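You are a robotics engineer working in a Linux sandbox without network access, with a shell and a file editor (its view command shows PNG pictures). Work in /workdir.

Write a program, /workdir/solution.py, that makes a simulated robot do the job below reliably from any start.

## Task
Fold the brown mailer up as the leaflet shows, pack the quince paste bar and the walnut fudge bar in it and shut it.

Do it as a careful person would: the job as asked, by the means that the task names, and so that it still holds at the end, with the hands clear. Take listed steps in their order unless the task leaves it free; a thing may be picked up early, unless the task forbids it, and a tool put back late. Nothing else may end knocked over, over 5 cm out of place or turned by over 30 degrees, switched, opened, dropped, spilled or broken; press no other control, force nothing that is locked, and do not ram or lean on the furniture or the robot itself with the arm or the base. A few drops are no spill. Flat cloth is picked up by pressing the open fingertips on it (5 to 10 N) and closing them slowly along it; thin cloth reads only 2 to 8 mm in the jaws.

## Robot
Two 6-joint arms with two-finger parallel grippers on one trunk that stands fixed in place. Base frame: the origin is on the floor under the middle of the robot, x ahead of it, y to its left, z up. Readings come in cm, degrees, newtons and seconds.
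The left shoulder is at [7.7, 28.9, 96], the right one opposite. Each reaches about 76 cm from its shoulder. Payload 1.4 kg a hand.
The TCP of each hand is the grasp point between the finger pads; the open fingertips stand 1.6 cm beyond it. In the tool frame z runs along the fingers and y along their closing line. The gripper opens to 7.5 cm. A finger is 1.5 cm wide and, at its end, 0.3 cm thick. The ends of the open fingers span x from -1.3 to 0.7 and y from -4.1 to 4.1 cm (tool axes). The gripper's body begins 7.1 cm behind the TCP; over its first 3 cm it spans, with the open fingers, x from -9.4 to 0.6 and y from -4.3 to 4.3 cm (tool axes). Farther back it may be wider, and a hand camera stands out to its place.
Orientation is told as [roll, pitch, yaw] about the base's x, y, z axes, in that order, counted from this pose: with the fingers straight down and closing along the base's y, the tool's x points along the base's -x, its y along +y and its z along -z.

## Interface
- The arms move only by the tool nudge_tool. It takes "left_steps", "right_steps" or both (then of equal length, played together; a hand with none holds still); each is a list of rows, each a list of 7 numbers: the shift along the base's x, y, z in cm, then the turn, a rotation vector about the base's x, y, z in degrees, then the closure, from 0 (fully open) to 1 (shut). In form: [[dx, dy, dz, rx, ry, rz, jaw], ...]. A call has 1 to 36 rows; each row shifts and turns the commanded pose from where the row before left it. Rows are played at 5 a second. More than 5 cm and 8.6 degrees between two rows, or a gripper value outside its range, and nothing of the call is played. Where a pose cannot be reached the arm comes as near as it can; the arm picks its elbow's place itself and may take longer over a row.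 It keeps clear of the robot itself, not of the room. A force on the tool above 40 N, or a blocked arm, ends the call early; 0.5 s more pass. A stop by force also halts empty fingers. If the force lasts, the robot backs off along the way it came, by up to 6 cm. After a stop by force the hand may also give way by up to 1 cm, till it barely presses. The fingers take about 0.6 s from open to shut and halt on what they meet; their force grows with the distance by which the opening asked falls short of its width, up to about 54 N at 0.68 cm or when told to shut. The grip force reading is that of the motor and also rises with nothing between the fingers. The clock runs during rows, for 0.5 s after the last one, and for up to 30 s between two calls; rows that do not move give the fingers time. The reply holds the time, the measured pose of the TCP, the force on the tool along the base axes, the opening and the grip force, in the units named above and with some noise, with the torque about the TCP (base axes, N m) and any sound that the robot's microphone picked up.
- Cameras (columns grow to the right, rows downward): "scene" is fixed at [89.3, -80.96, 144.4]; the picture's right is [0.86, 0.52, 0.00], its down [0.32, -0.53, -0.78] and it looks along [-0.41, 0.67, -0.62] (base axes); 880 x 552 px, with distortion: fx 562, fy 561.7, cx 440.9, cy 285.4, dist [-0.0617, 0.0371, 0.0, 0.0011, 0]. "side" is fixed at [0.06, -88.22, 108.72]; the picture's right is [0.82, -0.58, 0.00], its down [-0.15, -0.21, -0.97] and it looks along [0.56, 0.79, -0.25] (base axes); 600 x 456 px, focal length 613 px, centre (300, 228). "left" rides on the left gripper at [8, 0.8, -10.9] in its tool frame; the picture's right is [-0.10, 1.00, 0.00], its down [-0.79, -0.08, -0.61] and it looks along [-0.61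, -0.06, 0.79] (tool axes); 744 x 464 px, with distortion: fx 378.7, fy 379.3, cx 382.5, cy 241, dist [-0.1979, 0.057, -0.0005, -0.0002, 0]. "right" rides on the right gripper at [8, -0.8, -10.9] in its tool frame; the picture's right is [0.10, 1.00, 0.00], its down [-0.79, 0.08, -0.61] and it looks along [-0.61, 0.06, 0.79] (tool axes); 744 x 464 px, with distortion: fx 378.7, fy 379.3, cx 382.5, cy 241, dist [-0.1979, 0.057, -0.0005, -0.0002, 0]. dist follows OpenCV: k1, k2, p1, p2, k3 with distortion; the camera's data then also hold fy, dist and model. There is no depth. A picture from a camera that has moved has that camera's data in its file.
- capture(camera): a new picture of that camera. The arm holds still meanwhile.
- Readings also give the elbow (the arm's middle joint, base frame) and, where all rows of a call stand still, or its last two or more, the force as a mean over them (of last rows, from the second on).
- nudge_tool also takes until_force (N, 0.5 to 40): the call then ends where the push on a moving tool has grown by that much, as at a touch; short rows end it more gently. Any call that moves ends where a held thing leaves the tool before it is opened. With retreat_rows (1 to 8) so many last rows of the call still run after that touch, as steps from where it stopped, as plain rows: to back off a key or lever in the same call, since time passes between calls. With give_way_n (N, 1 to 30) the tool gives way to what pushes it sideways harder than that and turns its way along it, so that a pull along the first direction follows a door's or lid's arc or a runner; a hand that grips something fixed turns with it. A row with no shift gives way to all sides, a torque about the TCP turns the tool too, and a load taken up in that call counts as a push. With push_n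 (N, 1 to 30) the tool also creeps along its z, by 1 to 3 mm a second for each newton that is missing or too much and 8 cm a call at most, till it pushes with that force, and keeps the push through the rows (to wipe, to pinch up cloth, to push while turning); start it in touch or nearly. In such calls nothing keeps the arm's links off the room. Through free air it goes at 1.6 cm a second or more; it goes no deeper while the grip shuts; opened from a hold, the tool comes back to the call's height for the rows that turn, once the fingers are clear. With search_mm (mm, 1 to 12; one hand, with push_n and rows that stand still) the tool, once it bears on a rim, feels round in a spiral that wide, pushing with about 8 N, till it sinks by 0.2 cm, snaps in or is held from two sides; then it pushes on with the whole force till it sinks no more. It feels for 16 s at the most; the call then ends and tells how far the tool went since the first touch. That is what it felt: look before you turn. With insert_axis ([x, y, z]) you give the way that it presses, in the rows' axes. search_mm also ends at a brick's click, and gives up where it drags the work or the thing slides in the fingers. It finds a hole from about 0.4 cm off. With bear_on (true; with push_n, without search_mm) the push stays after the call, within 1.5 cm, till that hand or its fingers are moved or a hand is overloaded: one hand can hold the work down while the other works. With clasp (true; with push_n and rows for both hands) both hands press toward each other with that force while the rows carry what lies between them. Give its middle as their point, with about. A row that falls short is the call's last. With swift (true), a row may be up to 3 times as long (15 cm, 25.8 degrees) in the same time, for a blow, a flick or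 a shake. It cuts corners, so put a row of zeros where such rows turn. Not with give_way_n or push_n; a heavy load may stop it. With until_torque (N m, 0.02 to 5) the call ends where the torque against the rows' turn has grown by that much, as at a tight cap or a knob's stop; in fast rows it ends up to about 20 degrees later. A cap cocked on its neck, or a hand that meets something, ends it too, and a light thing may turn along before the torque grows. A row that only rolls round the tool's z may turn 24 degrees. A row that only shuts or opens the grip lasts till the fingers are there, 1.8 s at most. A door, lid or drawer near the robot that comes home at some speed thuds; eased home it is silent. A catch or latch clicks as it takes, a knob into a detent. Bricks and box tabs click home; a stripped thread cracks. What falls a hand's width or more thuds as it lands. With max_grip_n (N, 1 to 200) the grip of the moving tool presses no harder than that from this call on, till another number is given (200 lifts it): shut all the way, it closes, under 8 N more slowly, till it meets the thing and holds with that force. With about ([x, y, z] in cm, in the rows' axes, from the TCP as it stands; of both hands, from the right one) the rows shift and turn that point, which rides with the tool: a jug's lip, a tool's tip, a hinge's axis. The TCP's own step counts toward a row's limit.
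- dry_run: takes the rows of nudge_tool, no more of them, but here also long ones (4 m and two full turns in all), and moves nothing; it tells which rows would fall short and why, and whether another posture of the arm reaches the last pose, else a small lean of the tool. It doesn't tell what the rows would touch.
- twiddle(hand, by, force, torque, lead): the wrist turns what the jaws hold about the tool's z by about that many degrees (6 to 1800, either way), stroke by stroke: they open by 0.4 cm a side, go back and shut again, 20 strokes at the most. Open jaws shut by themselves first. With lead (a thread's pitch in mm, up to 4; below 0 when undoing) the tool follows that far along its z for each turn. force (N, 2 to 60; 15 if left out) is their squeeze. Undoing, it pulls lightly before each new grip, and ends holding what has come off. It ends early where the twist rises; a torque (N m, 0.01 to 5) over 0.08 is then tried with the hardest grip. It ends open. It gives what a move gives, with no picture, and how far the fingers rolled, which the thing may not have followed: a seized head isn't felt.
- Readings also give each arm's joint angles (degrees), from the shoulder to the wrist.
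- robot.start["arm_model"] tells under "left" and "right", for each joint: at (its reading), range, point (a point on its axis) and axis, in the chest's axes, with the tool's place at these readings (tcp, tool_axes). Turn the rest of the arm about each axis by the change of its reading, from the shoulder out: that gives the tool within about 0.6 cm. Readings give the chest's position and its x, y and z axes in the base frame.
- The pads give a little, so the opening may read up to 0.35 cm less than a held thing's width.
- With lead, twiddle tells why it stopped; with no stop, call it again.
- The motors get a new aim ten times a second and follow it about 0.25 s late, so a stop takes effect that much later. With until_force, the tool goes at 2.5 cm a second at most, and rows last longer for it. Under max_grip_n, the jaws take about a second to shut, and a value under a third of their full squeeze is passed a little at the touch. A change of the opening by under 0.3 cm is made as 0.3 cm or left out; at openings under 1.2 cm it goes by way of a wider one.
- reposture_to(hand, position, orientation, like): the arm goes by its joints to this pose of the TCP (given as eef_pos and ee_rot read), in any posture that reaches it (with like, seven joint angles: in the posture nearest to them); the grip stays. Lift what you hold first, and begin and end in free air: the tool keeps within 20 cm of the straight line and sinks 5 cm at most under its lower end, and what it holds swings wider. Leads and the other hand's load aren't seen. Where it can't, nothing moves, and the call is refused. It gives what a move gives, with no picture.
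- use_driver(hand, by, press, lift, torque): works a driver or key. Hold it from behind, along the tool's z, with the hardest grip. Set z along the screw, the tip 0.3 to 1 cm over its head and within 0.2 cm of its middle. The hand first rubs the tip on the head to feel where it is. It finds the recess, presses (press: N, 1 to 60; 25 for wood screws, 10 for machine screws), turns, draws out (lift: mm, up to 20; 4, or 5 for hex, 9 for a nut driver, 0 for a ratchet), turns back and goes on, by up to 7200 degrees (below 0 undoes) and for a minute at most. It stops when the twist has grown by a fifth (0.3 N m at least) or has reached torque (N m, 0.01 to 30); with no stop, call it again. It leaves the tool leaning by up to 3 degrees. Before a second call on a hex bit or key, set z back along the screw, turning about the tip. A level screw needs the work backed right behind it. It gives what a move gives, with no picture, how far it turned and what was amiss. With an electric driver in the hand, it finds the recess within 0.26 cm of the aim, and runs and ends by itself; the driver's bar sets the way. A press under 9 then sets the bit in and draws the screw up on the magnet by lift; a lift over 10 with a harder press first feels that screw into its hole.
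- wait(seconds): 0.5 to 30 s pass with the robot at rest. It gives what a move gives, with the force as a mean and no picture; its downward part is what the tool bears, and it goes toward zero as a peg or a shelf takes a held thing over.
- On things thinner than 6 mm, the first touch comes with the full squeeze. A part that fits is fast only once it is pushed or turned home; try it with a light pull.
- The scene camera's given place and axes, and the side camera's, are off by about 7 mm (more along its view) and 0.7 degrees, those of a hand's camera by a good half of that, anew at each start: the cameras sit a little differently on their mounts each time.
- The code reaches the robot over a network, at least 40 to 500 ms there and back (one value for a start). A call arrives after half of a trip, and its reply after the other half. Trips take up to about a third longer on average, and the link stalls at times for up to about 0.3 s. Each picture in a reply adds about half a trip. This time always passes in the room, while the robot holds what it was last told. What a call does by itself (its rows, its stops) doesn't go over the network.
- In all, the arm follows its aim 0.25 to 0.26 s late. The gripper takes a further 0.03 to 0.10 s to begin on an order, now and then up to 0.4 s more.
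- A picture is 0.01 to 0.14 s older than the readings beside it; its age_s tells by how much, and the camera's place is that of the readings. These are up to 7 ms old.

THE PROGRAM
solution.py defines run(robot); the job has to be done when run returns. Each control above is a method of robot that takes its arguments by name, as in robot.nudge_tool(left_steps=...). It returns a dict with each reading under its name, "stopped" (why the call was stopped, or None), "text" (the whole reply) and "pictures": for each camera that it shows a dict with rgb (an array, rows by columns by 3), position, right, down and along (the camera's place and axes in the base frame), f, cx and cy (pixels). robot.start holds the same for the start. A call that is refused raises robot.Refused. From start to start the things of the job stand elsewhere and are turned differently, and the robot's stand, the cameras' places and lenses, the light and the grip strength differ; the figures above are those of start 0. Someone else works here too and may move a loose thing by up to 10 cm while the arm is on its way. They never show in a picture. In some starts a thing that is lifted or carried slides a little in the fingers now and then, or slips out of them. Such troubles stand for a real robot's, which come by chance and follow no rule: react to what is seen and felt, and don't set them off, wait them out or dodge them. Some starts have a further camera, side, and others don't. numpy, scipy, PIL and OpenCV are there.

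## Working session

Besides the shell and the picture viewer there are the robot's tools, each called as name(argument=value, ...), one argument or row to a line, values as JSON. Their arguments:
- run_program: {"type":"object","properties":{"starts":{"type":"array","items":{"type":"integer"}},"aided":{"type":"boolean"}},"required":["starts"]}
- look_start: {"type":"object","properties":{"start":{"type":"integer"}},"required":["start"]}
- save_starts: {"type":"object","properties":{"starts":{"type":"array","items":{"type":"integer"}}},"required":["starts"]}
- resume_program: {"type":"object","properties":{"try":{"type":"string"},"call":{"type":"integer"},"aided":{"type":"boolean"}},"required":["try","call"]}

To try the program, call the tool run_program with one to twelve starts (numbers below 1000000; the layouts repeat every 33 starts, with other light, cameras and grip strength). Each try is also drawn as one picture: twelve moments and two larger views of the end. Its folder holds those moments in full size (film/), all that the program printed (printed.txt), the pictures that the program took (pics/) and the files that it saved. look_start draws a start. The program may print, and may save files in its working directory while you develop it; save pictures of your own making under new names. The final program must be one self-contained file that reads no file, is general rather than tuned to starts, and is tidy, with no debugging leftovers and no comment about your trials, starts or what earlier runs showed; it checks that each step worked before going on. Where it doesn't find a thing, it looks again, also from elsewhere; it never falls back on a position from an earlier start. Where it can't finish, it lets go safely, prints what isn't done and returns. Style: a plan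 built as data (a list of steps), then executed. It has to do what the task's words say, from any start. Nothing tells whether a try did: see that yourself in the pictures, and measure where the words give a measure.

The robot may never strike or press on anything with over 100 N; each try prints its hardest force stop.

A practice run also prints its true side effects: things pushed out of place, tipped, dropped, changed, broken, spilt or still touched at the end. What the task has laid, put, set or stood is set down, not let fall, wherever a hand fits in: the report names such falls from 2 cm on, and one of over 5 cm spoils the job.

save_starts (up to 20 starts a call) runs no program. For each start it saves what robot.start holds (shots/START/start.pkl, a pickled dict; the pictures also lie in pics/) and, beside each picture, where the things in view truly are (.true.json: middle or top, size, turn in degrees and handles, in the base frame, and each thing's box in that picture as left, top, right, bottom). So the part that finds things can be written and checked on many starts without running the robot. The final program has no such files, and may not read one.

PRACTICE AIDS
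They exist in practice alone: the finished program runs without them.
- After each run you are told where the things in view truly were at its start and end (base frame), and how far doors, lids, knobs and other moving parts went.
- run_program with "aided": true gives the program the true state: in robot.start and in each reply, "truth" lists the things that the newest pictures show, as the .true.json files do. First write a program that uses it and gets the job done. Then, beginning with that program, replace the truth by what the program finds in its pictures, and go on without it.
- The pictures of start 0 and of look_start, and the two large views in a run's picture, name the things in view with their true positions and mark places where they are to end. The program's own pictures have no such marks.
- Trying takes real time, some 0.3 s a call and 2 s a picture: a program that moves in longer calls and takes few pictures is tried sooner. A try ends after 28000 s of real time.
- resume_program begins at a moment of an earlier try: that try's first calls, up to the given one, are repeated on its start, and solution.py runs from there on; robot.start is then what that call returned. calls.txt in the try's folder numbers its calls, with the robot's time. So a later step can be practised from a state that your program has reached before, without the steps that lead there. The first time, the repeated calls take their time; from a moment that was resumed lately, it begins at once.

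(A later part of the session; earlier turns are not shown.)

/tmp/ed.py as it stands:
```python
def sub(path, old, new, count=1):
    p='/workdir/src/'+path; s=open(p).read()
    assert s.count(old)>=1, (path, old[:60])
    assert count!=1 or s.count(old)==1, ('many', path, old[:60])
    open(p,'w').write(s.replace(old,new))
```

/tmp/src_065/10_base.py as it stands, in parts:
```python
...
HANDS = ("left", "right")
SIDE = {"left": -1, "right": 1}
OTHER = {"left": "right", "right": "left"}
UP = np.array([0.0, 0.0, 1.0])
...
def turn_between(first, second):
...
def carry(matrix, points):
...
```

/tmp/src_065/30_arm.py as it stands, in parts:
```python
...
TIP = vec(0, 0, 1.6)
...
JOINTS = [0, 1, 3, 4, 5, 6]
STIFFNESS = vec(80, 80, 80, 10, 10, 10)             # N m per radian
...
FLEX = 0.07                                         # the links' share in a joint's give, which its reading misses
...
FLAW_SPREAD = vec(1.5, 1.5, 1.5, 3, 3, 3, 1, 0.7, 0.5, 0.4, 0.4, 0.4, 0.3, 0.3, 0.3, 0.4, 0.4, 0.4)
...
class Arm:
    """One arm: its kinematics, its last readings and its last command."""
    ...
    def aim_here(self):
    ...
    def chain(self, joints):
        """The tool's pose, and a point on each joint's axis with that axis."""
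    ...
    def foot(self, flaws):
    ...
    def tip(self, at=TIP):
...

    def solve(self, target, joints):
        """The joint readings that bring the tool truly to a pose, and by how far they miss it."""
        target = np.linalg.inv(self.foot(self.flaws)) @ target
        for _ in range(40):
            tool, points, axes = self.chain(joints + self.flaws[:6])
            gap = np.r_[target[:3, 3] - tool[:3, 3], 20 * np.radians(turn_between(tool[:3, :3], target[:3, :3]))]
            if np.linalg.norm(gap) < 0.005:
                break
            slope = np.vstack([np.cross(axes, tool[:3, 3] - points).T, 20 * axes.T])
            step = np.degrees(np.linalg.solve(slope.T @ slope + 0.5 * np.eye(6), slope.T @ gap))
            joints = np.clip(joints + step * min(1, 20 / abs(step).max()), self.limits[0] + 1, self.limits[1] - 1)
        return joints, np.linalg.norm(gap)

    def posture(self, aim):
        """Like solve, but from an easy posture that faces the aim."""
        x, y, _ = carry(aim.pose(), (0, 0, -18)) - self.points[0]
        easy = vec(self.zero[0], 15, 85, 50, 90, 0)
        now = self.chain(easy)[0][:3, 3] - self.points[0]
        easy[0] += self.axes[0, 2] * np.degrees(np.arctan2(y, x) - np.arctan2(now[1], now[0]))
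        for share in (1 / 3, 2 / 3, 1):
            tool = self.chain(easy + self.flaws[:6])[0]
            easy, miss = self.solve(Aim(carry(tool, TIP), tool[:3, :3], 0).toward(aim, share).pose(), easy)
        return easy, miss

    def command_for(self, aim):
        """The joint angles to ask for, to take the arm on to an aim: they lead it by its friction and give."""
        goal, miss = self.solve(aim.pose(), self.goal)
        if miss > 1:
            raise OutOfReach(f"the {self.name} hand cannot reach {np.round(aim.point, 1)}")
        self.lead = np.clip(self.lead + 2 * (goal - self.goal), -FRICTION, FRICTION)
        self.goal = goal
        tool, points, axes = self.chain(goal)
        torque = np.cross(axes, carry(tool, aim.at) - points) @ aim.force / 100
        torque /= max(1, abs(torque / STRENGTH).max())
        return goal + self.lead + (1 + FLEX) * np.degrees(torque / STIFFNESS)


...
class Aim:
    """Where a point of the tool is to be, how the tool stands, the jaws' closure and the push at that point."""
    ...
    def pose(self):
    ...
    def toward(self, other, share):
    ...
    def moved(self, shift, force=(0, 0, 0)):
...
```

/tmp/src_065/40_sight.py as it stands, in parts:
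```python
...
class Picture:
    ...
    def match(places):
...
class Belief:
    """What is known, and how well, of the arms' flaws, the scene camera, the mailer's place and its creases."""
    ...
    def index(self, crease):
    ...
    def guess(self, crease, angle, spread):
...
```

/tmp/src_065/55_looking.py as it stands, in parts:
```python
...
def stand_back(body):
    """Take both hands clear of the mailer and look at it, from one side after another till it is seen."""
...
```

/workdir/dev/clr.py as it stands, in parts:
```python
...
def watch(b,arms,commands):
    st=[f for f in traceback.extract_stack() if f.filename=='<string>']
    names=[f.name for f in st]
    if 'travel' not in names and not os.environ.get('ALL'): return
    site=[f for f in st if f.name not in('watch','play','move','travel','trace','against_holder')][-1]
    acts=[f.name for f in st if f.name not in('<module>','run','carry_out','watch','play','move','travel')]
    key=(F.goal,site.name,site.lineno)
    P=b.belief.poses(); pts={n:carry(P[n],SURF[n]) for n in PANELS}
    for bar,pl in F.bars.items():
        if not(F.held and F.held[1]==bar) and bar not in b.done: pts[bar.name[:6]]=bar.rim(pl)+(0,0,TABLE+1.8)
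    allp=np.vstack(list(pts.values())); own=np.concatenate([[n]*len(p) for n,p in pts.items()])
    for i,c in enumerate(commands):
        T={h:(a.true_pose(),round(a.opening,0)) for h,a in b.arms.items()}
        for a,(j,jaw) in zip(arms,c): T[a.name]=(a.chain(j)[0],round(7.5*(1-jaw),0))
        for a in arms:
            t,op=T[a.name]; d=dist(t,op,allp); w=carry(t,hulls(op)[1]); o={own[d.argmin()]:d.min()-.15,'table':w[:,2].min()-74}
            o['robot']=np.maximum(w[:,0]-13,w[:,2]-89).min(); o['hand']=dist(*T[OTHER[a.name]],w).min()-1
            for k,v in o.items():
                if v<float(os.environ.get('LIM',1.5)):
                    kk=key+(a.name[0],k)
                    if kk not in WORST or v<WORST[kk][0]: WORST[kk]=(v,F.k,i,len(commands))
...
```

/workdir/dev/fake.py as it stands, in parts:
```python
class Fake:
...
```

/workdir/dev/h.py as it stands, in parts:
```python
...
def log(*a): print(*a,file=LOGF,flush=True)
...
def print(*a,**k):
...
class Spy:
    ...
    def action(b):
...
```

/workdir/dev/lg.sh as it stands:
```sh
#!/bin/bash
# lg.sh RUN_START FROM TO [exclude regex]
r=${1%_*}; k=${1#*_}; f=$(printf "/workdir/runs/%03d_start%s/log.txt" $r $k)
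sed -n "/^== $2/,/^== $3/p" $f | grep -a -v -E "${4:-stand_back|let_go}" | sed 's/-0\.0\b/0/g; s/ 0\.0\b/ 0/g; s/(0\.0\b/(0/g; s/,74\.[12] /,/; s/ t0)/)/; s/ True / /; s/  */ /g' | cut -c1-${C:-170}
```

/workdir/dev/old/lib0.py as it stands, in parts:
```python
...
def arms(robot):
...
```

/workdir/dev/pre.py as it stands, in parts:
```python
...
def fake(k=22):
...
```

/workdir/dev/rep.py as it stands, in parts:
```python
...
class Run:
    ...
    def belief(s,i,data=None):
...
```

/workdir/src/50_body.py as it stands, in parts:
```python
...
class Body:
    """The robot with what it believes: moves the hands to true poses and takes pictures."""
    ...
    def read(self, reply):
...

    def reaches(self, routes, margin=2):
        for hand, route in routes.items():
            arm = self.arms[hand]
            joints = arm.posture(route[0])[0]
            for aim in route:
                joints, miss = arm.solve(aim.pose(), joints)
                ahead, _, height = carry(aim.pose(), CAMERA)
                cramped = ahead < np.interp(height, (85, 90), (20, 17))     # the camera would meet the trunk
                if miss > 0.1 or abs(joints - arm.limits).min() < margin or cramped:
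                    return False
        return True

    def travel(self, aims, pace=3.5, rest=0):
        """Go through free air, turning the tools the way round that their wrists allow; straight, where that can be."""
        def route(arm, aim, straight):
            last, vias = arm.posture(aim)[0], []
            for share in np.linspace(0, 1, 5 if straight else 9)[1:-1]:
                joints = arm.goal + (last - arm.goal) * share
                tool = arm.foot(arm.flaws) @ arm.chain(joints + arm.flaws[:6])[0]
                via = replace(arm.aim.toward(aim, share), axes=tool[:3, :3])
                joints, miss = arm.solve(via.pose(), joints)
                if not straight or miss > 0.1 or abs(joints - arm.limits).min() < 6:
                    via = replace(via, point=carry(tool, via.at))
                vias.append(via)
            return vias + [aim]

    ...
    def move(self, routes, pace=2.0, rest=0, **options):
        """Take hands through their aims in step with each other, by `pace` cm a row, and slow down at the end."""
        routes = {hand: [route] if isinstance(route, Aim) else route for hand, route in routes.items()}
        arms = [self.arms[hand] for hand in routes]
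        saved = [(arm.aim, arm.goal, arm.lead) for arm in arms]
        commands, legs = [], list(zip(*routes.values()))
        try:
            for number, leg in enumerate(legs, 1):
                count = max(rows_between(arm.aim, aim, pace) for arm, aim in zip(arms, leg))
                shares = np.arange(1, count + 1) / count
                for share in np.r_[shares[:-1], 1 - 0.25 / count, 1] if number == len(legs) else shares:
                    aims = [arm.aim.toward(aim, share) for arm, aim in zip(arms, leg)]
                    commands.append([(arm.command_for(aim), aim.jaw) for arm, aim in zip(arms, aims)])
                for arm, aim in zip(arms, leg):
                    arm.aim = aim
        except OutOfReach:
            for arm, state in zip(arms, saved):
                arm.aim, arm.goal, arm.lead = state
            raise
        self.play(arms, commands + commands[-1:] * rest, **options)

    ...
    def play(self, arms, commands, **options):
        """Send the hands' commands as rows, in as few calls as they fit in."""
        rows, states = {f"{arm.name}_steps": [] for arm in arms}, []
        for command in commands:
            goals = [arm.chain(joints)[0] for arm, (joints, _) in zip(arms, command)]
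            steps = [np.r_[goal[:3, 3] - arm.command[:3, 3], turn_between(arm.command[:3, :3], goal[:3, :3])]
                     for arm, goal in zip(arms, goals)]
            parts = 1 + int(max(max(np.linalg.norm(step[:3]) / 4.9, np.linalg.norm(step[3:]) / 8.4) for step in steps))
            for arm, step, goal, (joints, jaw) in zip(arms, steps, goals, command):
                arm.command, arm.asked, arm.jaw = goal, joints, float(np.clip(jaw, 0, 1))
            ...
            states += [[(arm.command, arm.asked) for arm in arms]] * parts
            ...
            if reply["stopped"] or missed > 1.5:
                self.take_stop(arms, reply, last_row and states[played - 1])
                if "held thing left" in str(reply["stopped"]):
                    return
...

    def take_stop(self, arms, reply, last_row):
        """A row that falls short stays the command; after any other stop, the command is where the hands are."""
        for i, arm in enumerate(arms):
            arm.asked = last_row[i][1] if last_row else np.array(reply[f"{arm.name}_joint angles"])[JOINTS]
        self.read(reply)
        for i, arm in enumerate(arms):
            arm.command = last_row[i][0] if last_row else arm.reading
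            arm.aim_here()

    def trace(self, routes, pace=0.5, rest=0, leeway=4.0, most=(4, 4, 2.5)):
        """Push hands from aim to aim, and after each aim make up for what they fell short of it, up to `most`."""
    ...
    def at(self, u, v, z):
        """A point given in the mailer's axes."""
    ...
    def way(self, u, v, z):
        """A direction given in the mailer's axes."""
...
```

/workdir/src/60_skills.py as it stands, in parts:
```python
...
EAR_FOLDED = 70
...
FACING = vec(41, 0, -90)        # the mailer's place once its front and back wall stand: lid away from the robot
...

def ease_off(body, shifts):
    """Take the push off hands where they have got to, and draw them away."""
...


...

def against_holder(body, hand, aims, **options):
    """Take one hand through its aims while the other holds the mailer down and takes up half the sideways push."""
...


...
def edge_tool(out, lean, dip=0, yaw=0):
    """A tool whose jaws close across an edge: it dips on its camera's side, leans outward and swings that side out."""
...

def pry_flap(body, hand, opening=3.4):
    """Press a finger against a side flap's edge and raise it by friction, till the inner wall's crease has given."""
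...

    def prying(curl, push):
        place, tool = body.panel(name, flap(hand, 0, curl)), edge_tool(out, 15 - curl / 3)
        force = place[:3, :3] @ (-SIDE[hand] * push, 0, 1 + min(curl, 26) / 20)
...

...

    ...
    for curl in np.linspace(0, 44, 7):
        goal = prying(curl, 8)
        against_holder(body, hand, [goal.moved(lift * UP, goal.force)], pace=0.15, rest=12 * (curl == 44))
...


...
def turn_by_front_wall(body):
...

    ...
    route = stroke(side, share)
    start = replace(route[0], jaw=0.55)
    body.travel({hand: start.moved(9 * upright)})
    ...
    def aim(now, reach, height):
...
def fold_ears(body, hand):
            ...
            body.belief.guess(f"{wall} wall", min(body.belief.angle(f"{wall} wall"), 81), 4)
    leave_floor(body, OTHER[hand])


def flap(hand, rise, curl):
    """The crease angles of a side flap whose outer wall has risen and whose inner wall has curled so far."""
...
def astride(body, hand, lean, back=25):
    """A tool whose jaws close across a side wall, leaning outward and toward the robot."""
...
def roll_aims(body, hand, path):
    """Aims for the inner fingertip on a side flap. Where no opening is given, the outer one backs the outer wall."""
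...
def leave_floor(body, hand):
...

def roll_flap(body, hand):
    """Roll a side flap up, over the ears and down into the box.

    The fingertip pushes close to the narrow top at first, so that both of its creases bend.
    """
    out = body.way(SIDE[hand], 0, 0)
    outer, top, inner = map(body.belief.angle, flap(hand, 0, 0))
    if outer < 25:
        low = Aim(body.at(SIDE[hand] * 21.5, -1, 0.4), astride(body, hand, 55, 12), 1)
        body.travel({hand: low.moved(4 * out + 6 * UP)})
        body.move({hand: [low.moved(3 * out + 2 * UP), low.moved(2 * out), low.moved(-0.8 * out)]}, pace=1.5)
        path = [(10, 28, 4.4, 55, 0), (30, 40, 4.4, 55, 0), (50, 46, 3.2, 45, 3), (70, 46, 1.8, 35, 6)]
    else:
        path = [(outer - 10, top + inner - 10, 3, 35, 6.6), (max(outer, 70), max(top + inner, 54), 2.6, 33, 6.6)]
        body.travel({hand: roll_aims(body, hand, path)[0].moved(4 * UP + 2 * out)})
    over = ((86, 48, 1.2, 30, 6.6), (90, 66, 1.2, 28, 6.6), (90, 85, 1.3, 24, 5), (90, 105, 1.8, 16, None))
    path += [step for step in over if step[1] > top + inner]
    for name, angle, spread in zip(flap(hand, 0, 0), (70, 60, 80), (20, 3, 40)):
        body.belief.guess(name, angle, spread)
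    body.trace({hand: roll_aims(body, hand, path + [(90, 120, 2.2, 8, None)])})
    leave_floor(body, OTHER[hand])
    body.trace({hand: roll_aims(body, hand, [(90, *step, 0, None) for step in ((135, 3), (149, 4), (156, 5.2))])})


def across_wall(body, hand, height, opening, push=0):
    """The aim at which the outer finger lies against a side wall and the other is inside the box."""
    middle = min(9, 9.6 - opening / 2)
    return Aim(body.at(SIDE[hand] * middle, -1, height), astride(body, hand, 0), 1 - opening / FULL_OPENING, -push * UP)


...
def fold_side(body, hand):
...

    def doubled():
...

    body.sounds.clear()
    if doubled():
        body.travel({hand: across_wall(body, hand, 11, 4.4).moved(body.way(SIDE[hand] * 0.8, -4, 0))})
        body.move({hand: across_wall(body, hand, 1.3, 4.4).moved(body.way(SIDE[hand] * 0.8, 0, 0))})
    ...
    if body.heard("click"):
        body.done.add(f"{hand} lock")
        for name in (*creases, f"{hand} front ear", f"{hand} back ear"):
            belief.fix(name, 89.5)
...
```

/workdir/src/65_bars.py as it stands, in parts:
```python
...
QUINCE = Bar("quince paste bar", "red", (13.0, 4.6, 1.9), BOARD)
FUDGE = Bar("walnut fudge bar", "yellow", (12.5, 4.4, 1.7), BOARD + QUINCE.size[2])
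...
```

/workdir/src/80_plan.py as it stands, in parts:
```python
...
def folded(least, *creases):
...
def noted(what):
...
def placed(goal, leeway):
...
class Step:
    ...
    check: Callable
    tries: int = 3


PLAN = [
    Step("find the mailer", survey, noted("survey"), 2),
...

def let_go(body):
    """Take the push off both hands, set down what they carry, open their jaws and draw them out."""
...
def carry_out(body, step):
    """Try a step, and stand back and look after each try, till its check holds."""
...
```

```bash
cd /workdir; cat > dev/rolls.py <<'E'
#!/usr/bin/env python3
"""rolls.py RUN: every first roll of a side flap, as tip(u,z) and (outer,top,inner)"""
import sys,glob,re
for f in sorted(glob.glob('/workdir/runs/%03d_start*/log.txt'%int(sys.argv[1]))):
    st={}; out=None; tag=''; prev=''
    for l in open(f,errors='ignore'):
        if l.startswith('=='): tag=l.split()[1]; continue
        for k,v in re.findall(r'(\w+)=(-?\d+)(?![/\d])',l): st[k]=int(v)
        w=l.split()
        if len(w)>2 and w[1]=='roll_flap' and tag.endswith('.1'):
            h=w[2][0].upper(); a=tuple(st.get(h+n,0) for n in('out','top','in'))
            if out is None: out=[f.split('/')[-2][4:].replace('start','')+h,'set%d+%d'%a[1:]]; n=0
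            n+=1; p=re.match(r'.\((\S+) (\S+) (\S+?)\)',' '.join(w[2:]))
            if int(sys.argv[2])<=n<=int(sys.argv[3]): out.append('(%.1f,%.1f)%d,%d,%d'%(abs(float(p[1])),float(p[3]),*a))
        elif out and 'EXTRA' not in l and w[1] not in('ease_off','leave_floor'): print(*out); out=None
E
python3 dev/rolls.py 65 6 9; echo;  python3 dev/rolls.py 77 6 10
```

```text
0R set-1+15 (9.7,9.0)82,6,23 (8.0,8.2)90,17,34 (7.3,6.9)90,66,30 (6.3,6.2)90,74,30
0L set2+18 (9.9,9.1)79,8,28 (7.8,8.3)90,16,40 (7.1,6.7)90,66,40 (6.5,6.1)90,75,37
10R set-1+14 (9.8,8.9)82,6,22 (8.2,7.9)91,20,32 (7.5,6.8)91,72,27 (6.4,6.2)91,79,29
10L set-1+14 (9.9,8.9)82,6,21 (8.1,7.9)90,22,31 (7.5,6.8)90,68,29 (6.6,6.1)90,81,29
13R set0+17 (10.0,9.0)80,6,25 (7.9,8.3)90,16,37 (7.2,6.8)90,66,35 (6.4,6.1)90,77,33
13L set1+26 (9.5,9.7)68,12,51 (8.0,7.7)68,13,87 (7.9,6.5)68,13,105 (6.8,6.0)83,7,112
19R set-1+13 (9.9,8.9)82,6,20 (8.2,8.0)91,22,29 (7.2,6.5)91,80,24 (6.4,6.1)91,83,24
19L set-1+14 (9.8,9.0)82,6,22 (8.0,8.3)90,18,34 (7.3,6.7)90,69,31 (6.6,6.1)90,80,31
22R set0+16 (9.9,9.0)80,6,25 (7.8,8.2)90,17,36 (7.2,6.7)90,73,32 (6.4,6.3)90,77,32
22L set-1+15 (9.8,8.9)82,6,23 (8.0,8.2)90,16,34 (7.1,6.7)90,63,34 (6.6,6.1)90,78,32
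3R set-1+13 (10.0,8.8)82,6,20 (8.4,7.8)90,23,29 (7.4,6.9)90,68,26 (6.4,6.1)90,79,30
3L set5+23 (9.6,9.6)70,15,42 (7.6,8.1)75,18,72 (7.8,6.5)72,18,101 (7.0,5.9)80,8,111
31R set-1+15 (9.8,9.0)81,6,23 (8.0,8.2)90,19,34 (7.3,6.7)90,76,28 (6.3,6.1)90,81,31
31L set2+12 (9.8,9.0)82,9,19 (7.9,8.1)90,24,29 (7.2,6.7)90,69,27 (6.5,6.1)90,81,27
5R set-1+13 (9.8,8.7)82,6,21 (8.2,7.8)90,20,30 (7.6,6.8)90,66,26 (6.5,6.2)90,76,30
5L set-1+12 (9.8,8.8)83,5,19 (8.3,7.9)90,24,28 (7.2,6.7)90,76,25 (6.4,6.3)90,79,28
6R set-1+13 (9.9,8.8)83,5,20 (8.3,7.9)90,28,29 (7.4,6.7)90,78,26 (6.5,6.1)90,83,28
6L set0+15 (9.9,8.9)82,6,22 (8.0,8.1)90,20,34 (7.4,6.7)90,72,28 (6.5,6.2)90,77,28
8R set-1+14 (10.0,8.8)82,6,22 (8.1,8.0)90,23,33 (7.6,6.7)90,71,30 (6.8,6.3)90,79,30
8L set3+13 (9.9,9.0)82,9,20 (8.0,8.1)90,25,31 (7.5,6.7)90,71,28 (6.8,6.1)90,82,28

0R set-1+14 (10.6,8.0)79,5,19 (9.5,7.1)90,5,16 (9.3,7.1)90,8,16 (9.2,7.1)92,11,16 (8.9,7.2)92,14,16
0L set5+23 (10.0,8.9)69,16,48 (8.7,7.8)72,18,75 (8.7,6.7)72,18,101 (8.4,6.6)72,18,101 (7.4,6.1)78,7,114
1R set-2+6 (10.5,8.1)81,4,11 (9.5,7.2)90,4,9 (9.2,7.2)92,8,9 (9.0,7.2)92,10,9 (8.7,7.3)94,16,9
1L set-1+13
13R set-1+6 (10.5,8.3)81,5,12 (9.5,7.1)90,5,9 (9.3,7.1)90,8,9 (9.1,7.2)92,12,9 (8.4,6.8)92,85,8
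16R set0+16 (10.4,8.2)79,5,22 (9.3,7.1)90,3,18 (9.2,7.1)90,7,18 (8.9,7.1)92,9,18 (8.7,7.2)92,12,18
16L set-1+16 (10.6,8.1)79,5,22 (9.2,7.5)90,11,22 (8.8,7.2)90,41,26 (7.6,6.2)86,90,26 (6.7,6.2)89,82,28
2R set-1+15 (10.5,8.1)79,5,21 (9.3,7.3)90,5,18 (9.2,7.2)90,9,18 (9.2,7.2)90,12,18 (9.0,7.3)90,14,18
28R set0+16 (10.5,8.2)79,5,22 (9.3,7.1)90,5,18 (9.1,7.1)92,5,18 (9.1,7.0)92,8,18 (8.7,7.1)94,13,18
28L set0+14
28L set0+14 (9.3,7.1)90,4,16 (9.3,7.0)90,7,16 (9.3,7.1)90,7,16 (9.1,7.2)90,15,16 (6.1,5.0)90,99,29
3R set-1+18 (10.5,8.3)78,5,24 (9.1,7.6)90,10,24 (8.6,7.3)90,37,30 (7.5,6.5)90,80,30 (6.5,6.2)90,77,33
3L set2+12 (10.5,8.2)79,8,17 (9.5,7.1)90,8,14 (9.4,7.1)90,12,14 (9.4,7.2)90,15,14 (6.6,5.9)90,93,22
4R set-1+14 (10.6,8.0)78,5,20 (9.3,7.1)90,3,16 (9.1,7.0)90,3,16 (9.0,7.0)92,7,16 (8.7,7.1)94,14,16
4L set0+16 (10.6,8.3)9,16,76 (9.1,7.5)7,16,91 (8.9,6.4)5,16,97 (9.3,5.8)13,16,100 (5.2,7.2)6,16,58
5R set2+15 (10.5,8.1)78,8,21 (9.0,7.6)90,10,21 (8.5,7.4)90,30,27 (7.9,6.6)90,77,24 (6.6,6.0)90,81,28
5L set-1+14 (10.5,8.0)80,4,19 (9.4,7.2)90,4,16 (9.3,7.2)90,8,16 (9.3,7.2)90,11,16 (9.1,7.2)90,14,16
7R set-1+14 (10.5,8.0)79,5,20 (9.4,7.0)91,5,16 (9.2,7.1)91,8,16 (9.1,7.1)91,9,16 (8.9,7.2)93,13,16
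7L set1+12 (10.6,8.2)80,5,16 (9.5,7.2)90,5,13 (9.4,7.2)90,11,13 (8.8,6.8)90,78,13 (8.1,5.3)90,98,25
9R set-1+13 (10.5,8.0)80,4,18 (9.4,7.2)90,4,15 (9.3,7.2)90,8,15 (9.2,7.2)90,8,15 (9.1,7.2)90,22,15
```

```bash
cd /workdir; for r in 65_13 65_3 77_0 77_4 77_1 77_28; do echo $r; C=200 dev/lg.sh $r 11.1 11.2 | grep -a -E "pry_flap|meet_edge|EXTRA|fold and" | tail -n +4 | head -20 | sed -E 's/ r\([^)]*\)(e\([^)]*\))?(F\([^)]*\))?//; s/pry_flap //' | cut -c1-110 | grep -v "^ [0-9]* l([^)]*) $"; done
```

```text
65_13
65_3
77_0
 357 meet_edge l(-21.8 -0.1 0.2)F(-9 1 4) 
 358 l(-21.8 -0.2 0.2)F(-8 -1 2) 
 359 l(-21.8 -0.2 0.8)F(-9 -1 -2) Lout=3
 360 l(-21.6 -0.2 1.8)F(-9 0 1) Ltop=6 Lin=5
 361 l(-21.4 -0.2 2.4)F(-9 0 1) Lout=-0 Ltop=11 Lin=11
 362 l(-21.1 -0.2 3.2)F(-8 0 1) Ltop=15 Lin=15
 363 l(-20.7 -0.2 3.8)F(-7 1 2) Lin=21
 364 l(-18.3 0.2 4.5)e(2.0 0.2 0)F(-5 -2 1) Lout=5 Lin=46
 365 l(-23.0 0.3 10.3) Ltop=5 Lin=23
== 11.2 fold and lock the left side wall call 421 t822 M(41.9,2.9,y-91) err(1.0 -0.2 0.1) fwall=84/89 Lbear=81
77_4
 380 meet_edge l(-22.0 -0.1 0)F(-8 -1 4) 
 381 l(-22.0 -0.1 0)F(-9 1 2) 
 382 l(-21.9 -0.1 1.1)F(-9 -1 0) Lout=2 Ltop=3 Lin=2
 383 l(-21.8 -0.1 1.6)F(-9 -0 -0) Lout=-0 Ltop=8 Lin=8
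 384 l(-21.5 -0.1 2.5)F(-9 2 1) Ltop=12 Lin=12
 385 l(-21.1 -0.1 3.2)F(-9 -0 1) Ltop=15 Lin=16
 386 l(-20.6 -0.1 3.9)F(-8 -0 3) Lin=25
 387 l(-19.9 -0.1 4.7)e(0.4 -0.1 0.3)F(-7 0 4) Ltop=12 Lin=38
 388 l(-24.5 -0.1 10.7) Lin=16
fold and lock the left side wall: the left side wall does not close
== 11.2 fold and lock the left side wall call 419 t804 M(35.4,6.7,y-79) err(0.2 0.1 1.0) Lfear=88/64 Lbear=83/
77_1
 341 meet_edge l(-22.0 0.1 0.2)F(-10 -1 5) 
 342 l(-22.0 0.1 0.2)F(-9 1 2) 
 343 l(-21.9 0 0.8)F(-9 0 -1) Lout=2
 344 l(-21.8 0 1.7)F(-9 0 0) Ltop=6 Lin=6
 345 l(-21.6 0 2.5)F(-9 0 0) Lout=-0 Ltop=11 Lin=11
 346 l(-21.3 0 3.2)F(-8 -0 0) Ltop=14 Lin=14
 347 l(-20.8 0 3.9)F(-9 -1 2) Lin=22
 348 l(-20.2 0 4.6)F(-7 -2 3) Lin=32
 349 l(-24.7 0 10.5) Ltop=-1 Lin=13
 EXTRA 354 nudge_tool {'stopped in row 7 (left hand)': 'the force on the tool passed its limit at 40 N (the re
fold and lock the left side wall: the move was cut short (stopped in row 7 (left hand): the force on the tool 
 EXTRA 358 nudge_tool {'left hand out of reach, approached as far as the arm can': "row 3 (row 3: the arm woul
 EXTRA 359 nudge_tool {'left hand out of reach, approached as far as the arm can': "row 1 (row 1: the arm woul
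== 11.2 fold and lock the left side wall call 367 t815 M(37.6,6.2,y-84) err(0 0.4 0.4) Ltop=4/-1 Lin=8/13 Rtop
77_28
 389 meet_edge l(-21.9 0.2 0.1)F(-8 1 3) 
 390 l(-21.9 0.1 0.1)F(-8 1 -0) 
 391 l(-21.9 0.1 0.8)F(-8 1 -1) Lout=3
 392 l(-21.8 0 1.5)F(-9 -2 -0) Ltop=4 Lin=4
 393 l(-21.4 0.2 2.6)F(-8 -1 1) Lout=-0 Ltop=12 Lin=12
 394 l(-21.1 0.2 3.2)F(-8 1 1) Ltop=15 Lin=16
 395 l(-20.6 0.2 3.9)F(-9 -0 2) Lin=23
 396 l(-20.0 0.2 4.6)F(-6 0 2) Ltop=13 Lin=34
 397 l(-24.9 0 10.4)e(-0.4 -0.2 -0.2) Ltop=-0 Lin=14
 EXTRA 412 nudge_tool {'right hand out of reach, approached as far as the arm can': 'row 1 (row 1: the arm wou
 EXTRA 413 nudge_tool {'right hand out of reach, approached as far as the arm can': 'row 1 (row 1: the arm wou
fold and lock the left side wall: the move was cut short (row 1 (row 1: the arm would meet the other arm; shor
 EXTRA 417 nudge_tool {'left hand out of reach, approached as far as the arm can': 'row 2 (row 2: the arm woul
 EXTRA 418 nudge_tool {'right hand out of reach, approached as far as the arm can': 'row 1 (row 1: the arm wou
== 11.2 fold and lock the left side wall call 426 t796 M(42.1,7.3,y-92) err(0.3 -0.1 -0.3) Lbear=78/85 Rtop=90
```

```bash
cd /workdir; f(){ C=${W:-150} dev/lg.sh $1 $2 $3 "${4:-stand_back}" ; }; echo B; f 77_4 11.1 11.2 | grep -a -A9 "look#2[0-9] 39" | head -11; echo C; f 77_1 11.1 11.2 | grep -a -A16 "^ 349" | tail -n +2 | cut -c1-170; echo E; f 77_2 10.1 10.2 | tail -22 | cut -c1-150
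```

```text
B
 look#26 391 slr 342/401 err(0 0.3 0.3) Lfear=88/65 Ltop=4/12 Lin=11/16 Rtop=89/93 Rin=90/86 | 
 392 roll_flap l(-25.3 -1.1 6.3) Ltop=-0
 393 roll_flap l(-20.6 -0.9 0.3) 
 394 roll_flap l(-19.2 -1.2 4.1) Lout=11 Ltop=7 Lin=27
 395 roll_flap l(-17.1 -1.0 7.3)e(-0.4 0 -0.5) fwall=85 Lfear=67 Lout=20 Ltop=16 Lin=42
 396 roll_flap l(-13.3 -0.9 9.0) fwall=87 Lout=15 Ltop=18 Lin=65
 397 roll_flap l(-10.6 -1.0 8.3) Lout=9 Ltop=16 Lin=76
 398 roll_flap l(-9.1 -1.2 7.5)e(-0.3 -0.2 -0.4) Lout=7 Lin=91
 399 roll_flap l(-8.9 -1.6 6.4)e(-1.0 -0.6 -1.0) Lout=5 Lin=97
 400 roll_flap l(-9.3 -2.0 5.8)e(-1.8 -1.0 -1.3) Lout=13 Lin=100
C
 look#24 352 slr 426/439 err(-0.1 0.4 0) Ltop=4/-1 Lin=7/13 Rtop=90/93 Rin=90/86 | 
 353 roll_flap l(-25.4 -1.1 6.2) 
 EXTRA 354 nudge_tool {'stopped in row 7 (left hand)': 'the force on the tool passed its limit at 40 N (the readings are from after the stop); the com
 354 roll_flap l(-23.3 -1.1 0.4) 
fold and lock the left side wall: the move was cut short (stopped in row 7 (left hand): the force on the tool passed its limit at 40 N (the readings a
 355 let_go l(-23.3 -1.1 0.4) 
 356 let_go r(-3.8 6.0 7.9)e(-5.3 6.2 6.5) M(36.8,5.5,74.6 y-80 t5)
 357 let_go l(-22.9 -1.1 1.1)e(0.4 0 0.6) 
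 EXTRA 358 nudge_tool {'left hand out of reach, approached as far as the arm can': "row 3 (row 3: the arm would meet the robot's body; short by 0.4 cm
 EXTRA 359 nudge_tool {'left hand out of reach, approached as far as the arm can': "row 1 (row 1: the arm would meet the robot's body; short by 1.6 cm
 359 let_go l(-27.0 -1.9 3.0) 
 360 let_go r(-9.2 12.5 16.0)e(-5.4 6.5 8.0) M(37.8,6.3,75.5 y-83 t14)
 361 let_go r(-6.5 6.3 22.4)e(-5.4 6.2 6.8) M(37.6,6.2,y-84)
 look#25 367 slr 763/785 err(0 0.4 0.4) Ltop=4/-1 Lin=8/13 Rtop=90/93 Rin=90/86 | 
== 11.2 fold and lock the left side wall call 367 t815 M(37.6,6.2,y-84) err(0 0.4 0.4) Ltop=4/-1 Lin=8/13 Rtop=90/93 Rin=90/86
E
 look#22 297 slr 323/354 err(0.7 0 0) Rtop=7/-1 Rin=7/15 | 
 298 roll_flap r(25.3 -0.9 6.4) 
 299 roll_flap r(20.5 -0.7 0.4) 
 300 roll_flap r(19.3 -1.0 3.9) Rout=11 Rtop=6 Rin=24
 301 roll_flap r(16.6 -0.9 7.7) Rout=33 Rtop=8 Rin=28
 302 roll_flap r(13.2 -1.1 8.9) bwall=85 Rout=56
 303 roll_flap r(10.5 -1.4 8.1) Rfear=88 Rbear=88 Rout=79 Rtop=5 Rin=21
 304 roll_flap r(9.3 -1.5 7.3)e(0.5 -0.5 -0.6)F(5 0 3) Rfear=90 Rbear=90 Rout=90 Rin=18
 305 roll_flap r(9.2 -1.5 7.2)e(1.3 -0.5 -0.2)F(8 -4 11) Rfear=105 Rbear=96 Rtop=9
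 306 roll_flap r(9.2 -1.5 7.2)e(1.6 -0.5 0.2)F(12 -7 17) Rfear=113 Rbear=99 Rtop=12
 307 roll_flap r(9.0 -1.6 7.3)e(2.0 -0.6 0.9)F(13 -9 20) Rfear=116 Rtop=14
 EXTRA 308 nudge_tool {'stopped in row 4 (right hand)': 'the force on the tool passed its limit at 40 N (the readings are from after the stop); the co
 308 roll_flap r(9.3 -0.8 6.8)e(2.6 0.2 1.1) Rfear=88 Rbear=88 Rout=79 Rtop=77 Rin=27
fold and lock the right side wall: the move was cut short (stopped in row 4 (right hand): the force on the tool passed its limit at 40 N (the readings
 309 let_go l(2.6 5.5 7.7)e(4.6 5.7 6.3) bwall=81
 310 let_go r(9.3 -0.8 6.8) 
 311 let_go l(6.6 10.4 13.4)e(4.0 4.9 5.7) bwall=76 lid=-11 Rbear=85 Rout=76 Rtop=72 M(42.2,-0.6,y-94)
 312 let_go l(4.0 5.8 22.0)e(4.6 5.9 6.6) lid=-9
 313 let_go r(9.3 0 7.1) Rbear=88 Rout=85 Rtop=65 Rin=24 M(42.2,-0.1,y-95)
 314 let_go r(10.2 -4.2 16.0)e(0.2 -0.4 -0.3) Rfear=86 Rbear=83 Rout=51 Rtop=41 Rin=18 M(41.9,0.5,y-97)
 look#23 320 slr 616/630 err(0.6 0.3 -0.4) Rtop=58/41 Rin=-1/18 | 
== 10.2 fold and lock the right side wall call 320 t634 M(41.9,0.5,y-97) err(0.6 0.3 -0.4) Rtop=58/41 Rin=-1/18
```

```bash
cd /workdir; cat dev/fake.py | head -50; cat dev/dry.py | head -40
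```

```text
class Fake:
    class Refused(Exception): pass
    def __init__(s,k):
        s.start=pickle.load(open(f'/workdir/shots/{k}/start.pkl','rb')); s.rows=0; s.looks=0; s.T=truth(k); s.held=None
        s.bars={b:np.r_[s.T[b.name]['centre'][:2],s.T[b.name]['yaw']] for b in (QUINCE,FUDGE)}
    def __getattr__(s,n): return lambda **k:{'stopped':None}
WATCH=[]
def play(b,arms,commands,**o):
    F.rows+=len(commands); F.body=b
    for w in WATCH: w(b,arms,commands)
    for a,(c,j) in zip(arms,commands[-1]):
        a.command=a.chain(c)[0]; a.asked=c; a.jaw=j; a.joints=a.goal; a.reading=a.chain(a.goal)[0]; a.opening=7.5*(1-j); a.opening=.88 if .55<a.opening<.88 else a.opening
        if o.get('max_grip_n')==BAR_GRIP and j==1:
            near=min(F.bars,key=lambda q:np.linalg.norm(F.bars[q][:2]-a.tip()[:2]))
            if np.linalg.norm(F.bars[near][:2]-a.tip()[:2])<3: F.held=(a.name,near)
        if F.held and F.held[0]==a.name:
            if j<1: F.held=None
            else: a.opening=4.5; x=a.true_pose()[:3,0]; F.bars[F.held[1]]=np.r_[a.tip()[:2],np.degrees(np.arctan2(x[1],x[0]))]
    b.sounds.append('click')
Body.play=play; Body.read=lambda b,r:None
def _pic(b,c): F.looks+=1
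Body.picture=_pic
def _find(B,*a): m=F.T['brown mailer']; B.reset(Belief.PLACE,[*m['centre'][:2],m['yaw']],1)
Belief.find=_find; Belief.learn=lambda B,*a,**k:True; Belief.see_fingertips=lambda B,p:None
Bar.find=lambda bar,*a,**k:F.bars[bar].copy()
_rake=rake
def rake(b,h,place,*a):
    _rake(b,h,place,*a); near=min(F.bars,key=lambda q:np.linalg.norm(F.bars[q][:2]-place[:2])); F.bars[near][:2]+=12*homeward(b,h,vec(*place[:2],0))[:2]
Bar.lies_in=lambda *a:True
#!/usr/bin/env python3
"""dry.py [starts] : run src on a kinematic fake (python errors, unreachable aims, clearance of travel)"""
import sys,pickle,glob,json,os,io,contextlib,traceback
exec(open('/workdir/dev/pre.py').read())
exec(open('/workdir/dev/fake.py').read())
for k in (sys.argv[1:] or ['22']):
    F=Fake(int(k)); out=io.StringIO()
    try:
        with contextlib.redirect_stdout(out): run(F)
        print(k,F.rows//5,'s',F.looks,'looks',' | '.join(out.getvalue().splitlines())[:int(os.environ.get('W',400))])
    except Exception: print(k,'\n'.join(out.getvalue().splitlines()[-2:])); print(''.join(traceback.format_exc().splitlines(1)[-10:]))
```

```bash
cd /workdir; python3 - <<'E'
exec(open('/tmp/ed.py').read())
sub('50_body.py','''                self.take_stop(arms, reply, last_row and states[played - 1])
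''','''                self.take_stop(reply, {} if reply["stopped"] else dict(zip(arms, states[played - 1])))
''')
sub('50_body.py','''    def take_stop(self, arms, reply, last_row):
        """A row that falls short stays the command; after any other stop, the command is where the hands are."""
        for i, arm in enumerate(arms):
            arm.asked = last_row[i][1] if last_row else np.array(reply[f"{arm.name}_joint angles"])[JOINTS]
        self.read(reply)
        for i, arm in enumerate(arms):
            arm.command = last_row[i][0] if last_row else arm.reading
            arm.aim_here()
''','''    def take_stop(self, reply, short_row):
        """A row that falls short stays the command; after any other stop, both hands' commands are where they are."""
        for arm in short_row or self.arms.values():
            arm.asked = short_row[arm][1] if short_row else np.array(reply[f"{arm.name}_joint angles"])[JOINTS]
            arm.read(reply)
            arm.command = short_row[arm][0] if short_row else arm.reading
            arm.aim_here()
        self.read(reply)
''')
# pry: less push at the end, finger leans over the edge
sub('60_skills.py','edge_tool(out, 15 - curl / 3)','edge_tool(out, 15 - curl / 2)')
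sub('60_skills.py','goal = prying(curl, 8)','goal = prying(curl, np.interp(curl, (30, 44), (8, 6.5)))')
s=open('/workdir/src/60_skills.py').read()
a=s.index('def roll_flap'); b=s.index('def across_wall')
s=s[:a]+'''def roll_flap(body, hand):
    """Roll a side flap up, over the ears and down into the box.

    The fingertip pushes close to the narrow top, so that both of its creases bend: the closer, the limper the second is.
    """
    out = body.way(SIDE[hand], 0, 0)
    outer, top, inner = map(body.belief.angle, flap(hand, 0, 0))
    if top + inner < 21:
        rising = [(10, 28, 4.4, 55, 0), (30, 40, 4.4, 55, 0), (50, 48, 3.8, 45, 3), (70, 54, 3, 35, 6)]
        over = [(86, 62, 2.1, 30, 6.6), (90, 85, 1.9, 24, 5), (90, 105, 1.9, 16, None)]
    else:
        rising = [(8, 36, 3.6, 55, 0), (26, 42, 2.2, 55, 0), (48, 46, 1.3, 45, 3), (70, 48, 1.1, 35, 6)]
        over = [(88, 58, 1.3, 30, 6.6), (90, 85, 1.5, 24, 5), (90, 105, 1.9, 16, None)]
    if outer < 25:
        low = Aim(body.at(SIDE[hand] * 21.5, -1, 0.4), astride(body, hand, 55, 12), 1)
        body.travel({hand: low.moved(4 * out + 6 * UP)})
        body.move({hand: [low.moved(3 * out + 2 * UP), low.moved(2 * out), low.moved(-0.8 * out)]}, pace=1.5)
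    else:
        rising = [(outer - 10, top + inner - 10, 2, 35, 6.6), (max(outer, 70), max(top + inner, 54), 1.8, 33, 6.6)]
        body.travel({hand: roll_aims(body, hand, rising)[0].moved(4 * UP + 2 * out)})
    path = rising + [step for step in over if step[1] > top + inner]
    for name, angle, spread in zip(flap(hand, 0, 0), (70, 60, 80), (20, 3, 40)):
        body.belief.guess(name, angle, spread)
    body.trace({hand: roll_aims(body, hand, path + [(90, 120, 2.2, 8, None)])}, most=(2, 2, 1.5))
    leave_floor(body, OTHER[hand])
    body.trace({hand: roll_aims(body, hand, [(90, *step, 0, None) for step in ((135, 3), (149, 4), (156, 5.2))])})


'''+s[b:]
open('/workdir/src/60_skills.py','w').write(s)
sub('60_skills.py','''    body.sounds.clear()
    if doubled():
        body.travel({hand: across_wall''','''    if doubled():
        body.travel({hand: across_wall''')
sub('60_skills.py','''        body.done.add(f"{hand} lock")
''','''        body.sounds.clear()
        body.done.add(f"{hand} lock")
''')
sub('60_skills.py','start = replace(route[0], jaw=0.55)','start = replace(route[0], jaw=0.6)')
sub('80_plan.py','''    tries: int = 3

''','''    tries: int = 3
    needs: "Step" = None        # a step that is carried out again before each try, if its check no longer holds

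''')
s=open('/workdir/src/80_plan.py').read()
a=s.index('PLAN = ['); b=s.index('def let_go')
s=s[:a]+'''IN_PLACE = Step("put the mailer back in its place", turn_by_front_wall, placed(lambda body: FACING, (2, 2.8, 6)))

PLAN = [
    Step("find the mailer", survey, noted("survey"), 2),
    *(Step(f"clear the {bar.name} out of the way", partial(clear_bar, bar=bar), partial(out_of_the_way, bar=bar), 5)
      for bar in (QUINCE, FUDGE)),
    Step("lay the blank crosswise", slide_blank, placed(crosswise, (1.8, 2.5, 7)), 10),
    Step("raise the front wall", raise_front_wall, folded(50, "front wall"), 4),
    Step("raise the back wall", raise_back_wall, folded(52, "back wall"), 4),
    Step("stand both walls upright", squeeze_walls, folded(78, "front wall", "back wall")),
    Step("turn the mailer to face the robot", turn_by_front_wall, placed(lambda body: FACING, (1.5, 2.5, 5)), 5),
    *(Step(f"fold the {hand} ears in", partial(fold_ears, hand=hand),
           folded(EAR_FOLDED, f"{hand} front ear", f"{hand} back ear"), 3, IN_PLACE) for hand in HANDS),
    *(Step(f"fold and lock the {hand} side wall", partial(fold_side, hand=hand), noted(f"{hand} lock"), 4, IN_PLACE)
      for hand in reversed(HANDS)),
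    *(Step(f"pack the {bar.name}", partial(pack_bar, bar=bar), noted(bar), 4, IN_PLACE) for bar in (QUINCE, FUDGE)),
    *(Step(f"fold the {hand} wing", partial(fold_wing, hand=hand), folded(82, f"{hand} wing"), 3, IN_PLACE)
      for hand in HANDS),
    Step("fold the tuck flap", crease_tuck, folded(38, "tuck flap"), 3, IN_PLACE),
    Step("tip the lid forward", crease_lid, folded(9, "lid")),
    Step("shut the lid", tuck_in, folded(85, "lid")),
]


'''+s[b:]
open('/workdir/src/80_plan.py','w').write(s)
sub('80_plan.py','''            break
        try:
''','''            break
        if step.needs:
            carry_out(body, step.needs)
        try:
''')
E
cat > dev/map.py <<'E'
#!/usr/bin/env python3
"""map.py steps... : which box offsets make a step unreachable on the kinematic fake (env F = flaw scale, N = draws)"""
import sys,os,copy as cp
exec(open('/workdir/dev/pre.py').read())
exec(open('/workdir/dev/fake.py').read())
from collections import Counter
F=Fake(22); b=Body(F); want=[int(x) for x in sys.argv[1:]]; rs=np.random.RandomState(1); D=[float(x) for x in os.environ.get('D','2,2.8,6').split(',')]
def state(b): return cp.deepcopy((b.arms,b.belief.state,b.belief.doubt,b.bars,b.done,b.sounds,F.bars))
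def put(b,s):
    arms,b.belief.state,b.belief.doubt,b.bars,b.done,b.sounds,F.bars=cp.deepcopy(s); b.arms.update(arms); F.held=None
for i,st in enumerate(PLAN):
    if i in want:
        s0=state(b); bad=[]; n=0
        for d in product((-1,1),repeat=3):
          for _ in range(int(os.environ.get('N',2))):
            put(b,s0); b.belief.state[Belief.PLACE]+=np.multiply(d,D); n+=1
            for a in b.arms.values(): a.flaws=rs.randn(len(a.flaws))*FLAW_SPREAD*float(os.environ.get('F',1)); a.aim_here()
            try: stand_back(b); st.action(b)
            except Trouble as e:
                import traceback; fr=[f for f in traceback.extract_tb(e.__traceback__) if f.name not in('move','trace','travel','command_for','<listcomp>','<module>','against_holder')][-1]
                bad.append((''.join('-+'[x>0] for x in d),'%s:%d'%(fr.name,fr.lineno)))
        print(i,st.goal,'%d/%d'%(len(bad),n),' '.join('%s[%s]'%(w,' '.join(d for d,x in bad if x==w)) for w in dict(Counter(x for _,x in bad))))
        put(b,s0)
    if i>=max(want): break
    carry_out(b,st)
E
dev/go.sh; time python3 dev/map.py 4 5 6 8 9 10 11 12 13 14 15 16 17 18
```

```text
4 raise the front wall 0/16 
5 raise the back wall 0/16 
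6 stand both walls upright 0/16 
8 fold the left ears in 0/16 
9 fold the right ears in 0/16 
10 fold and lock the right side wall 7/16 press_wall:1429[-+- ++- ++-] straighten_walls:1339[+-+ +-+ +++ +++]
11 fold and lock the left side wall 2/16 press_wall:1430[--+] press_wall:1429[--+]
12 pack the quince paste bar 0/16 
13 pack the walnut fudge bar 0/16 
14 fold the left wing 9/16 fold_wing:1719[--+ --+ +-+] fold_wing:1722[-+- +--] release_tuck:1697[+-+ +++] fold_wing:1716[++- ++-]
15 fold the right wing 11/16 fold_wing:1722[--+ --+ -++ +++] fold_wing:1719[-+- -+- ++- ++-] release_tuck:1697[+--] fold_wing:1716[+-+ +-+]
16 fold the tuck flap 0/16 
17 tip the lid forward 1/16 release_tuck:1697[---]
18 shut the lid 7/16 back_box:1751[--- -+- +-- +-- ++- ++-] back_box:1753[--+]
real	0m44.997s
user	0m44.975s
sys	0m0.088s
```

```bash
cd /workdir; python3 - <<'E'
exec(open('/tmp/ed.py').read())
s=open('/workdir/src/30_arm.py').read()
a=s.index('    def solve('); b=s.index('    def posture(')
s=s[:a]+'''    def solve(self, aim, joints):
        """The joint readings that bring the tool truly to an aim, and by how far they miss it.

        Where the joints do not allow it all, the tool's point is kept rather than its stance: 1 cm counts as 14 degrees.
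        """
        target, (low, high) = np.linalg.inv(self.foot(self.flaws)) @ aim.pose(), self.limits + [[2], [-2]]
        for _ in range(40):
            tool, points, axes = self.chain(joints + self.flaws[:6])
            here = carry(tool, aim.at)
            gap = np.r_[carry(target, aim.at) - here, turn_between(tool[:3, :3], target[:3, :3]) / 14]
            slope = np.vstack([np.radians(np.cross(axes, here - points).T), axes.T / 14])
            slope *= np.where(gap @ slope > 0, joints < high, joints > low)
            step = np.linalg.solve(slope.T @ slope + 1e-4 * np.eye(6), gap @ slope)
            if abs(step).max() < 0.01:
                break
            joints = np.clip(joints + step * min(1, 20 / abs(step).max()), low, high)
        return joints, np.linalg.norm(gap)

'''+s[b:]
s=s.replace("self.solve(Aim(carry(tool, TIP), tool[:3, :3], 0).toward(aim, share).pose(), easy)","self.solve(Aim(carry(tool, TIP), tool[:3, :3], 0).toward(aim, share), easy)")
s=s.replace("self.solve(aim.pose(), self.goal)","self.solve(aim, self.goal)")
s=s.replace("        return goal + self.lead + (1 + FLEX) * np.degrees(torque / STIFFNESS)","        return np.clip(goal + self.lead + (1 + FLEX) * np.degrees(torque / STIFFNESS), *self.limits + [[1], [-1]])")
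open('/workdir/src/30_arm.py','w').write(s)
sub('50_body.py','arm.solve(aim.pose(), joints)','arm.solve(aim, joints)')
sub('50_body.py','arm.solve(via.pose(), joints)','arm.solve(via, joints)')
sub('50_body.py','def reaches(self, routes, margin=2):','def reaches(self, routes, margin=2.5):')
sub('50_body.py','if miss > 0.1 or abs(joints - arm.limits).min() < margin or cramped','if miss > 0.05 or abs(joints - arm.limits).min() < margin or cramped')
E
grep -n "\.solve(" src/*.py dev/*.py | grep -v linalg | cut -c1-140
python3 - <<'E'
s=open('/workdir/dev/map.py').read()
s=s.replace("F=Fake(22);","""MISS={}
_cf=Arm.command_for
def cf(a,aim):
    import sys
    j,m=a.solve(aim,a.goal)
    if m>.15:
        f=sys._getframe(1)
        while f.f_code.co_name in('move','trace','travel','<listcomp>','against_holder'): f=f.f_back
        k='%s:%d%s'%(f.f_code.co_name,f.f_lineno,a.name[0])+''.join('J%d'%(i+1) for i in range(6) if abs(j[i]-a.limits[:,i]).min()<2.1); MISS[k]=max(MISS.get(k,0),m)
    return _cf(a,aim)
Arm.command_for=cf
F=Fake(22);""").replace("s0=state(b); bad=[]","MISS.clear(); s0=state(b); bad=[]").replace("        put(b,s0)\n    if","        print('   ',' '.join('%s=%.0f'%(k,14*v) for k,v in MISS.items()))\n        put(b,s0)\n    if")
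open('/workdir/dev/map.py','w').write(s)
E
dev/go.sh; time python3 dev/map.py 4 5 6 8 9 10 11 12 13 14 15 16 17 18
```

```text
src/30_arm.py:117:            easy, miss = self.solve(Aim(carry(tool, TIP), tool[:3, :3], 0).toward(aim, share), easy)
src/30_arm.py:122:        goal, miss = self.solve(aim, self.goal)
src/50_body.py:57:                joints, miss = arm.solve(aim, joints)
src/50_body.py:72:                joints, miss = arm.solve(via, joints)
4 raise the front wall 0/16 
    
5 raise the back wall 0/16 
    
6 stand both walls upright 0/16 
    
8 fold the left ears in 0/16 
    
9 fold the right ears in 0/16 
    
10 fold and lock the right side wall 2/16 cf:16[+-+ +-+]
    straighten_walls:1338rJ6=2 straighten_walls:1339rJ6=2 press_wall:1434rJ6=7 press_wall:1435rJ6=9 press_wall:1436rJ6=9 straighten_walls:1344rJ4=26 straighten_walls:1344r=5
11 fold and lock the left side wall 0/16 
    press_wall:1434lJ6=4 press_wall:1435lJ6=5 press_wall:1436lJ6=5
12 pack the quince paste bar 0/16 
    
13 pack the walnut fudge bar 0/16 
    
14 fold the left wing 3/16 cf:16[+-+ ++- ++-]
    fold_wing:1724lJ6=9 fold_wing:1726lJ6=8 fold_wing:1727lJ4=3 release_tuck:1702rJ4=18 fold_wing:1721lJ4=22
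15 fold the right wing 3/16 cf:16[-+- +-+ +-+]
    fold_wing:1727rJ4=5 fold_wing:1724rJ6=8 fold_wing:1726rJ6=7 release_tuck:1702lJ4=18 fold_wing:1721rJ4=22
16 fold the tuck flap 0/16 
    
17 tip the lid forward 0/16 
    release_tuck:1702rJ3=3
18 shut the lid 6/16 cf:16[--- -+- +-- +-- ++- ++-]
    back_box:1756lJ4=30 back_box:1758lJ3=18 back_box:1757lJ6=3 back_box:1758lJ6=4 tuck_in:1786lJ6=4 tuck_in:1787lJ6=4 ease_off:975lJ6=3
real	1m23.264s
user	1m23.375s
sys	0m0.032s
```

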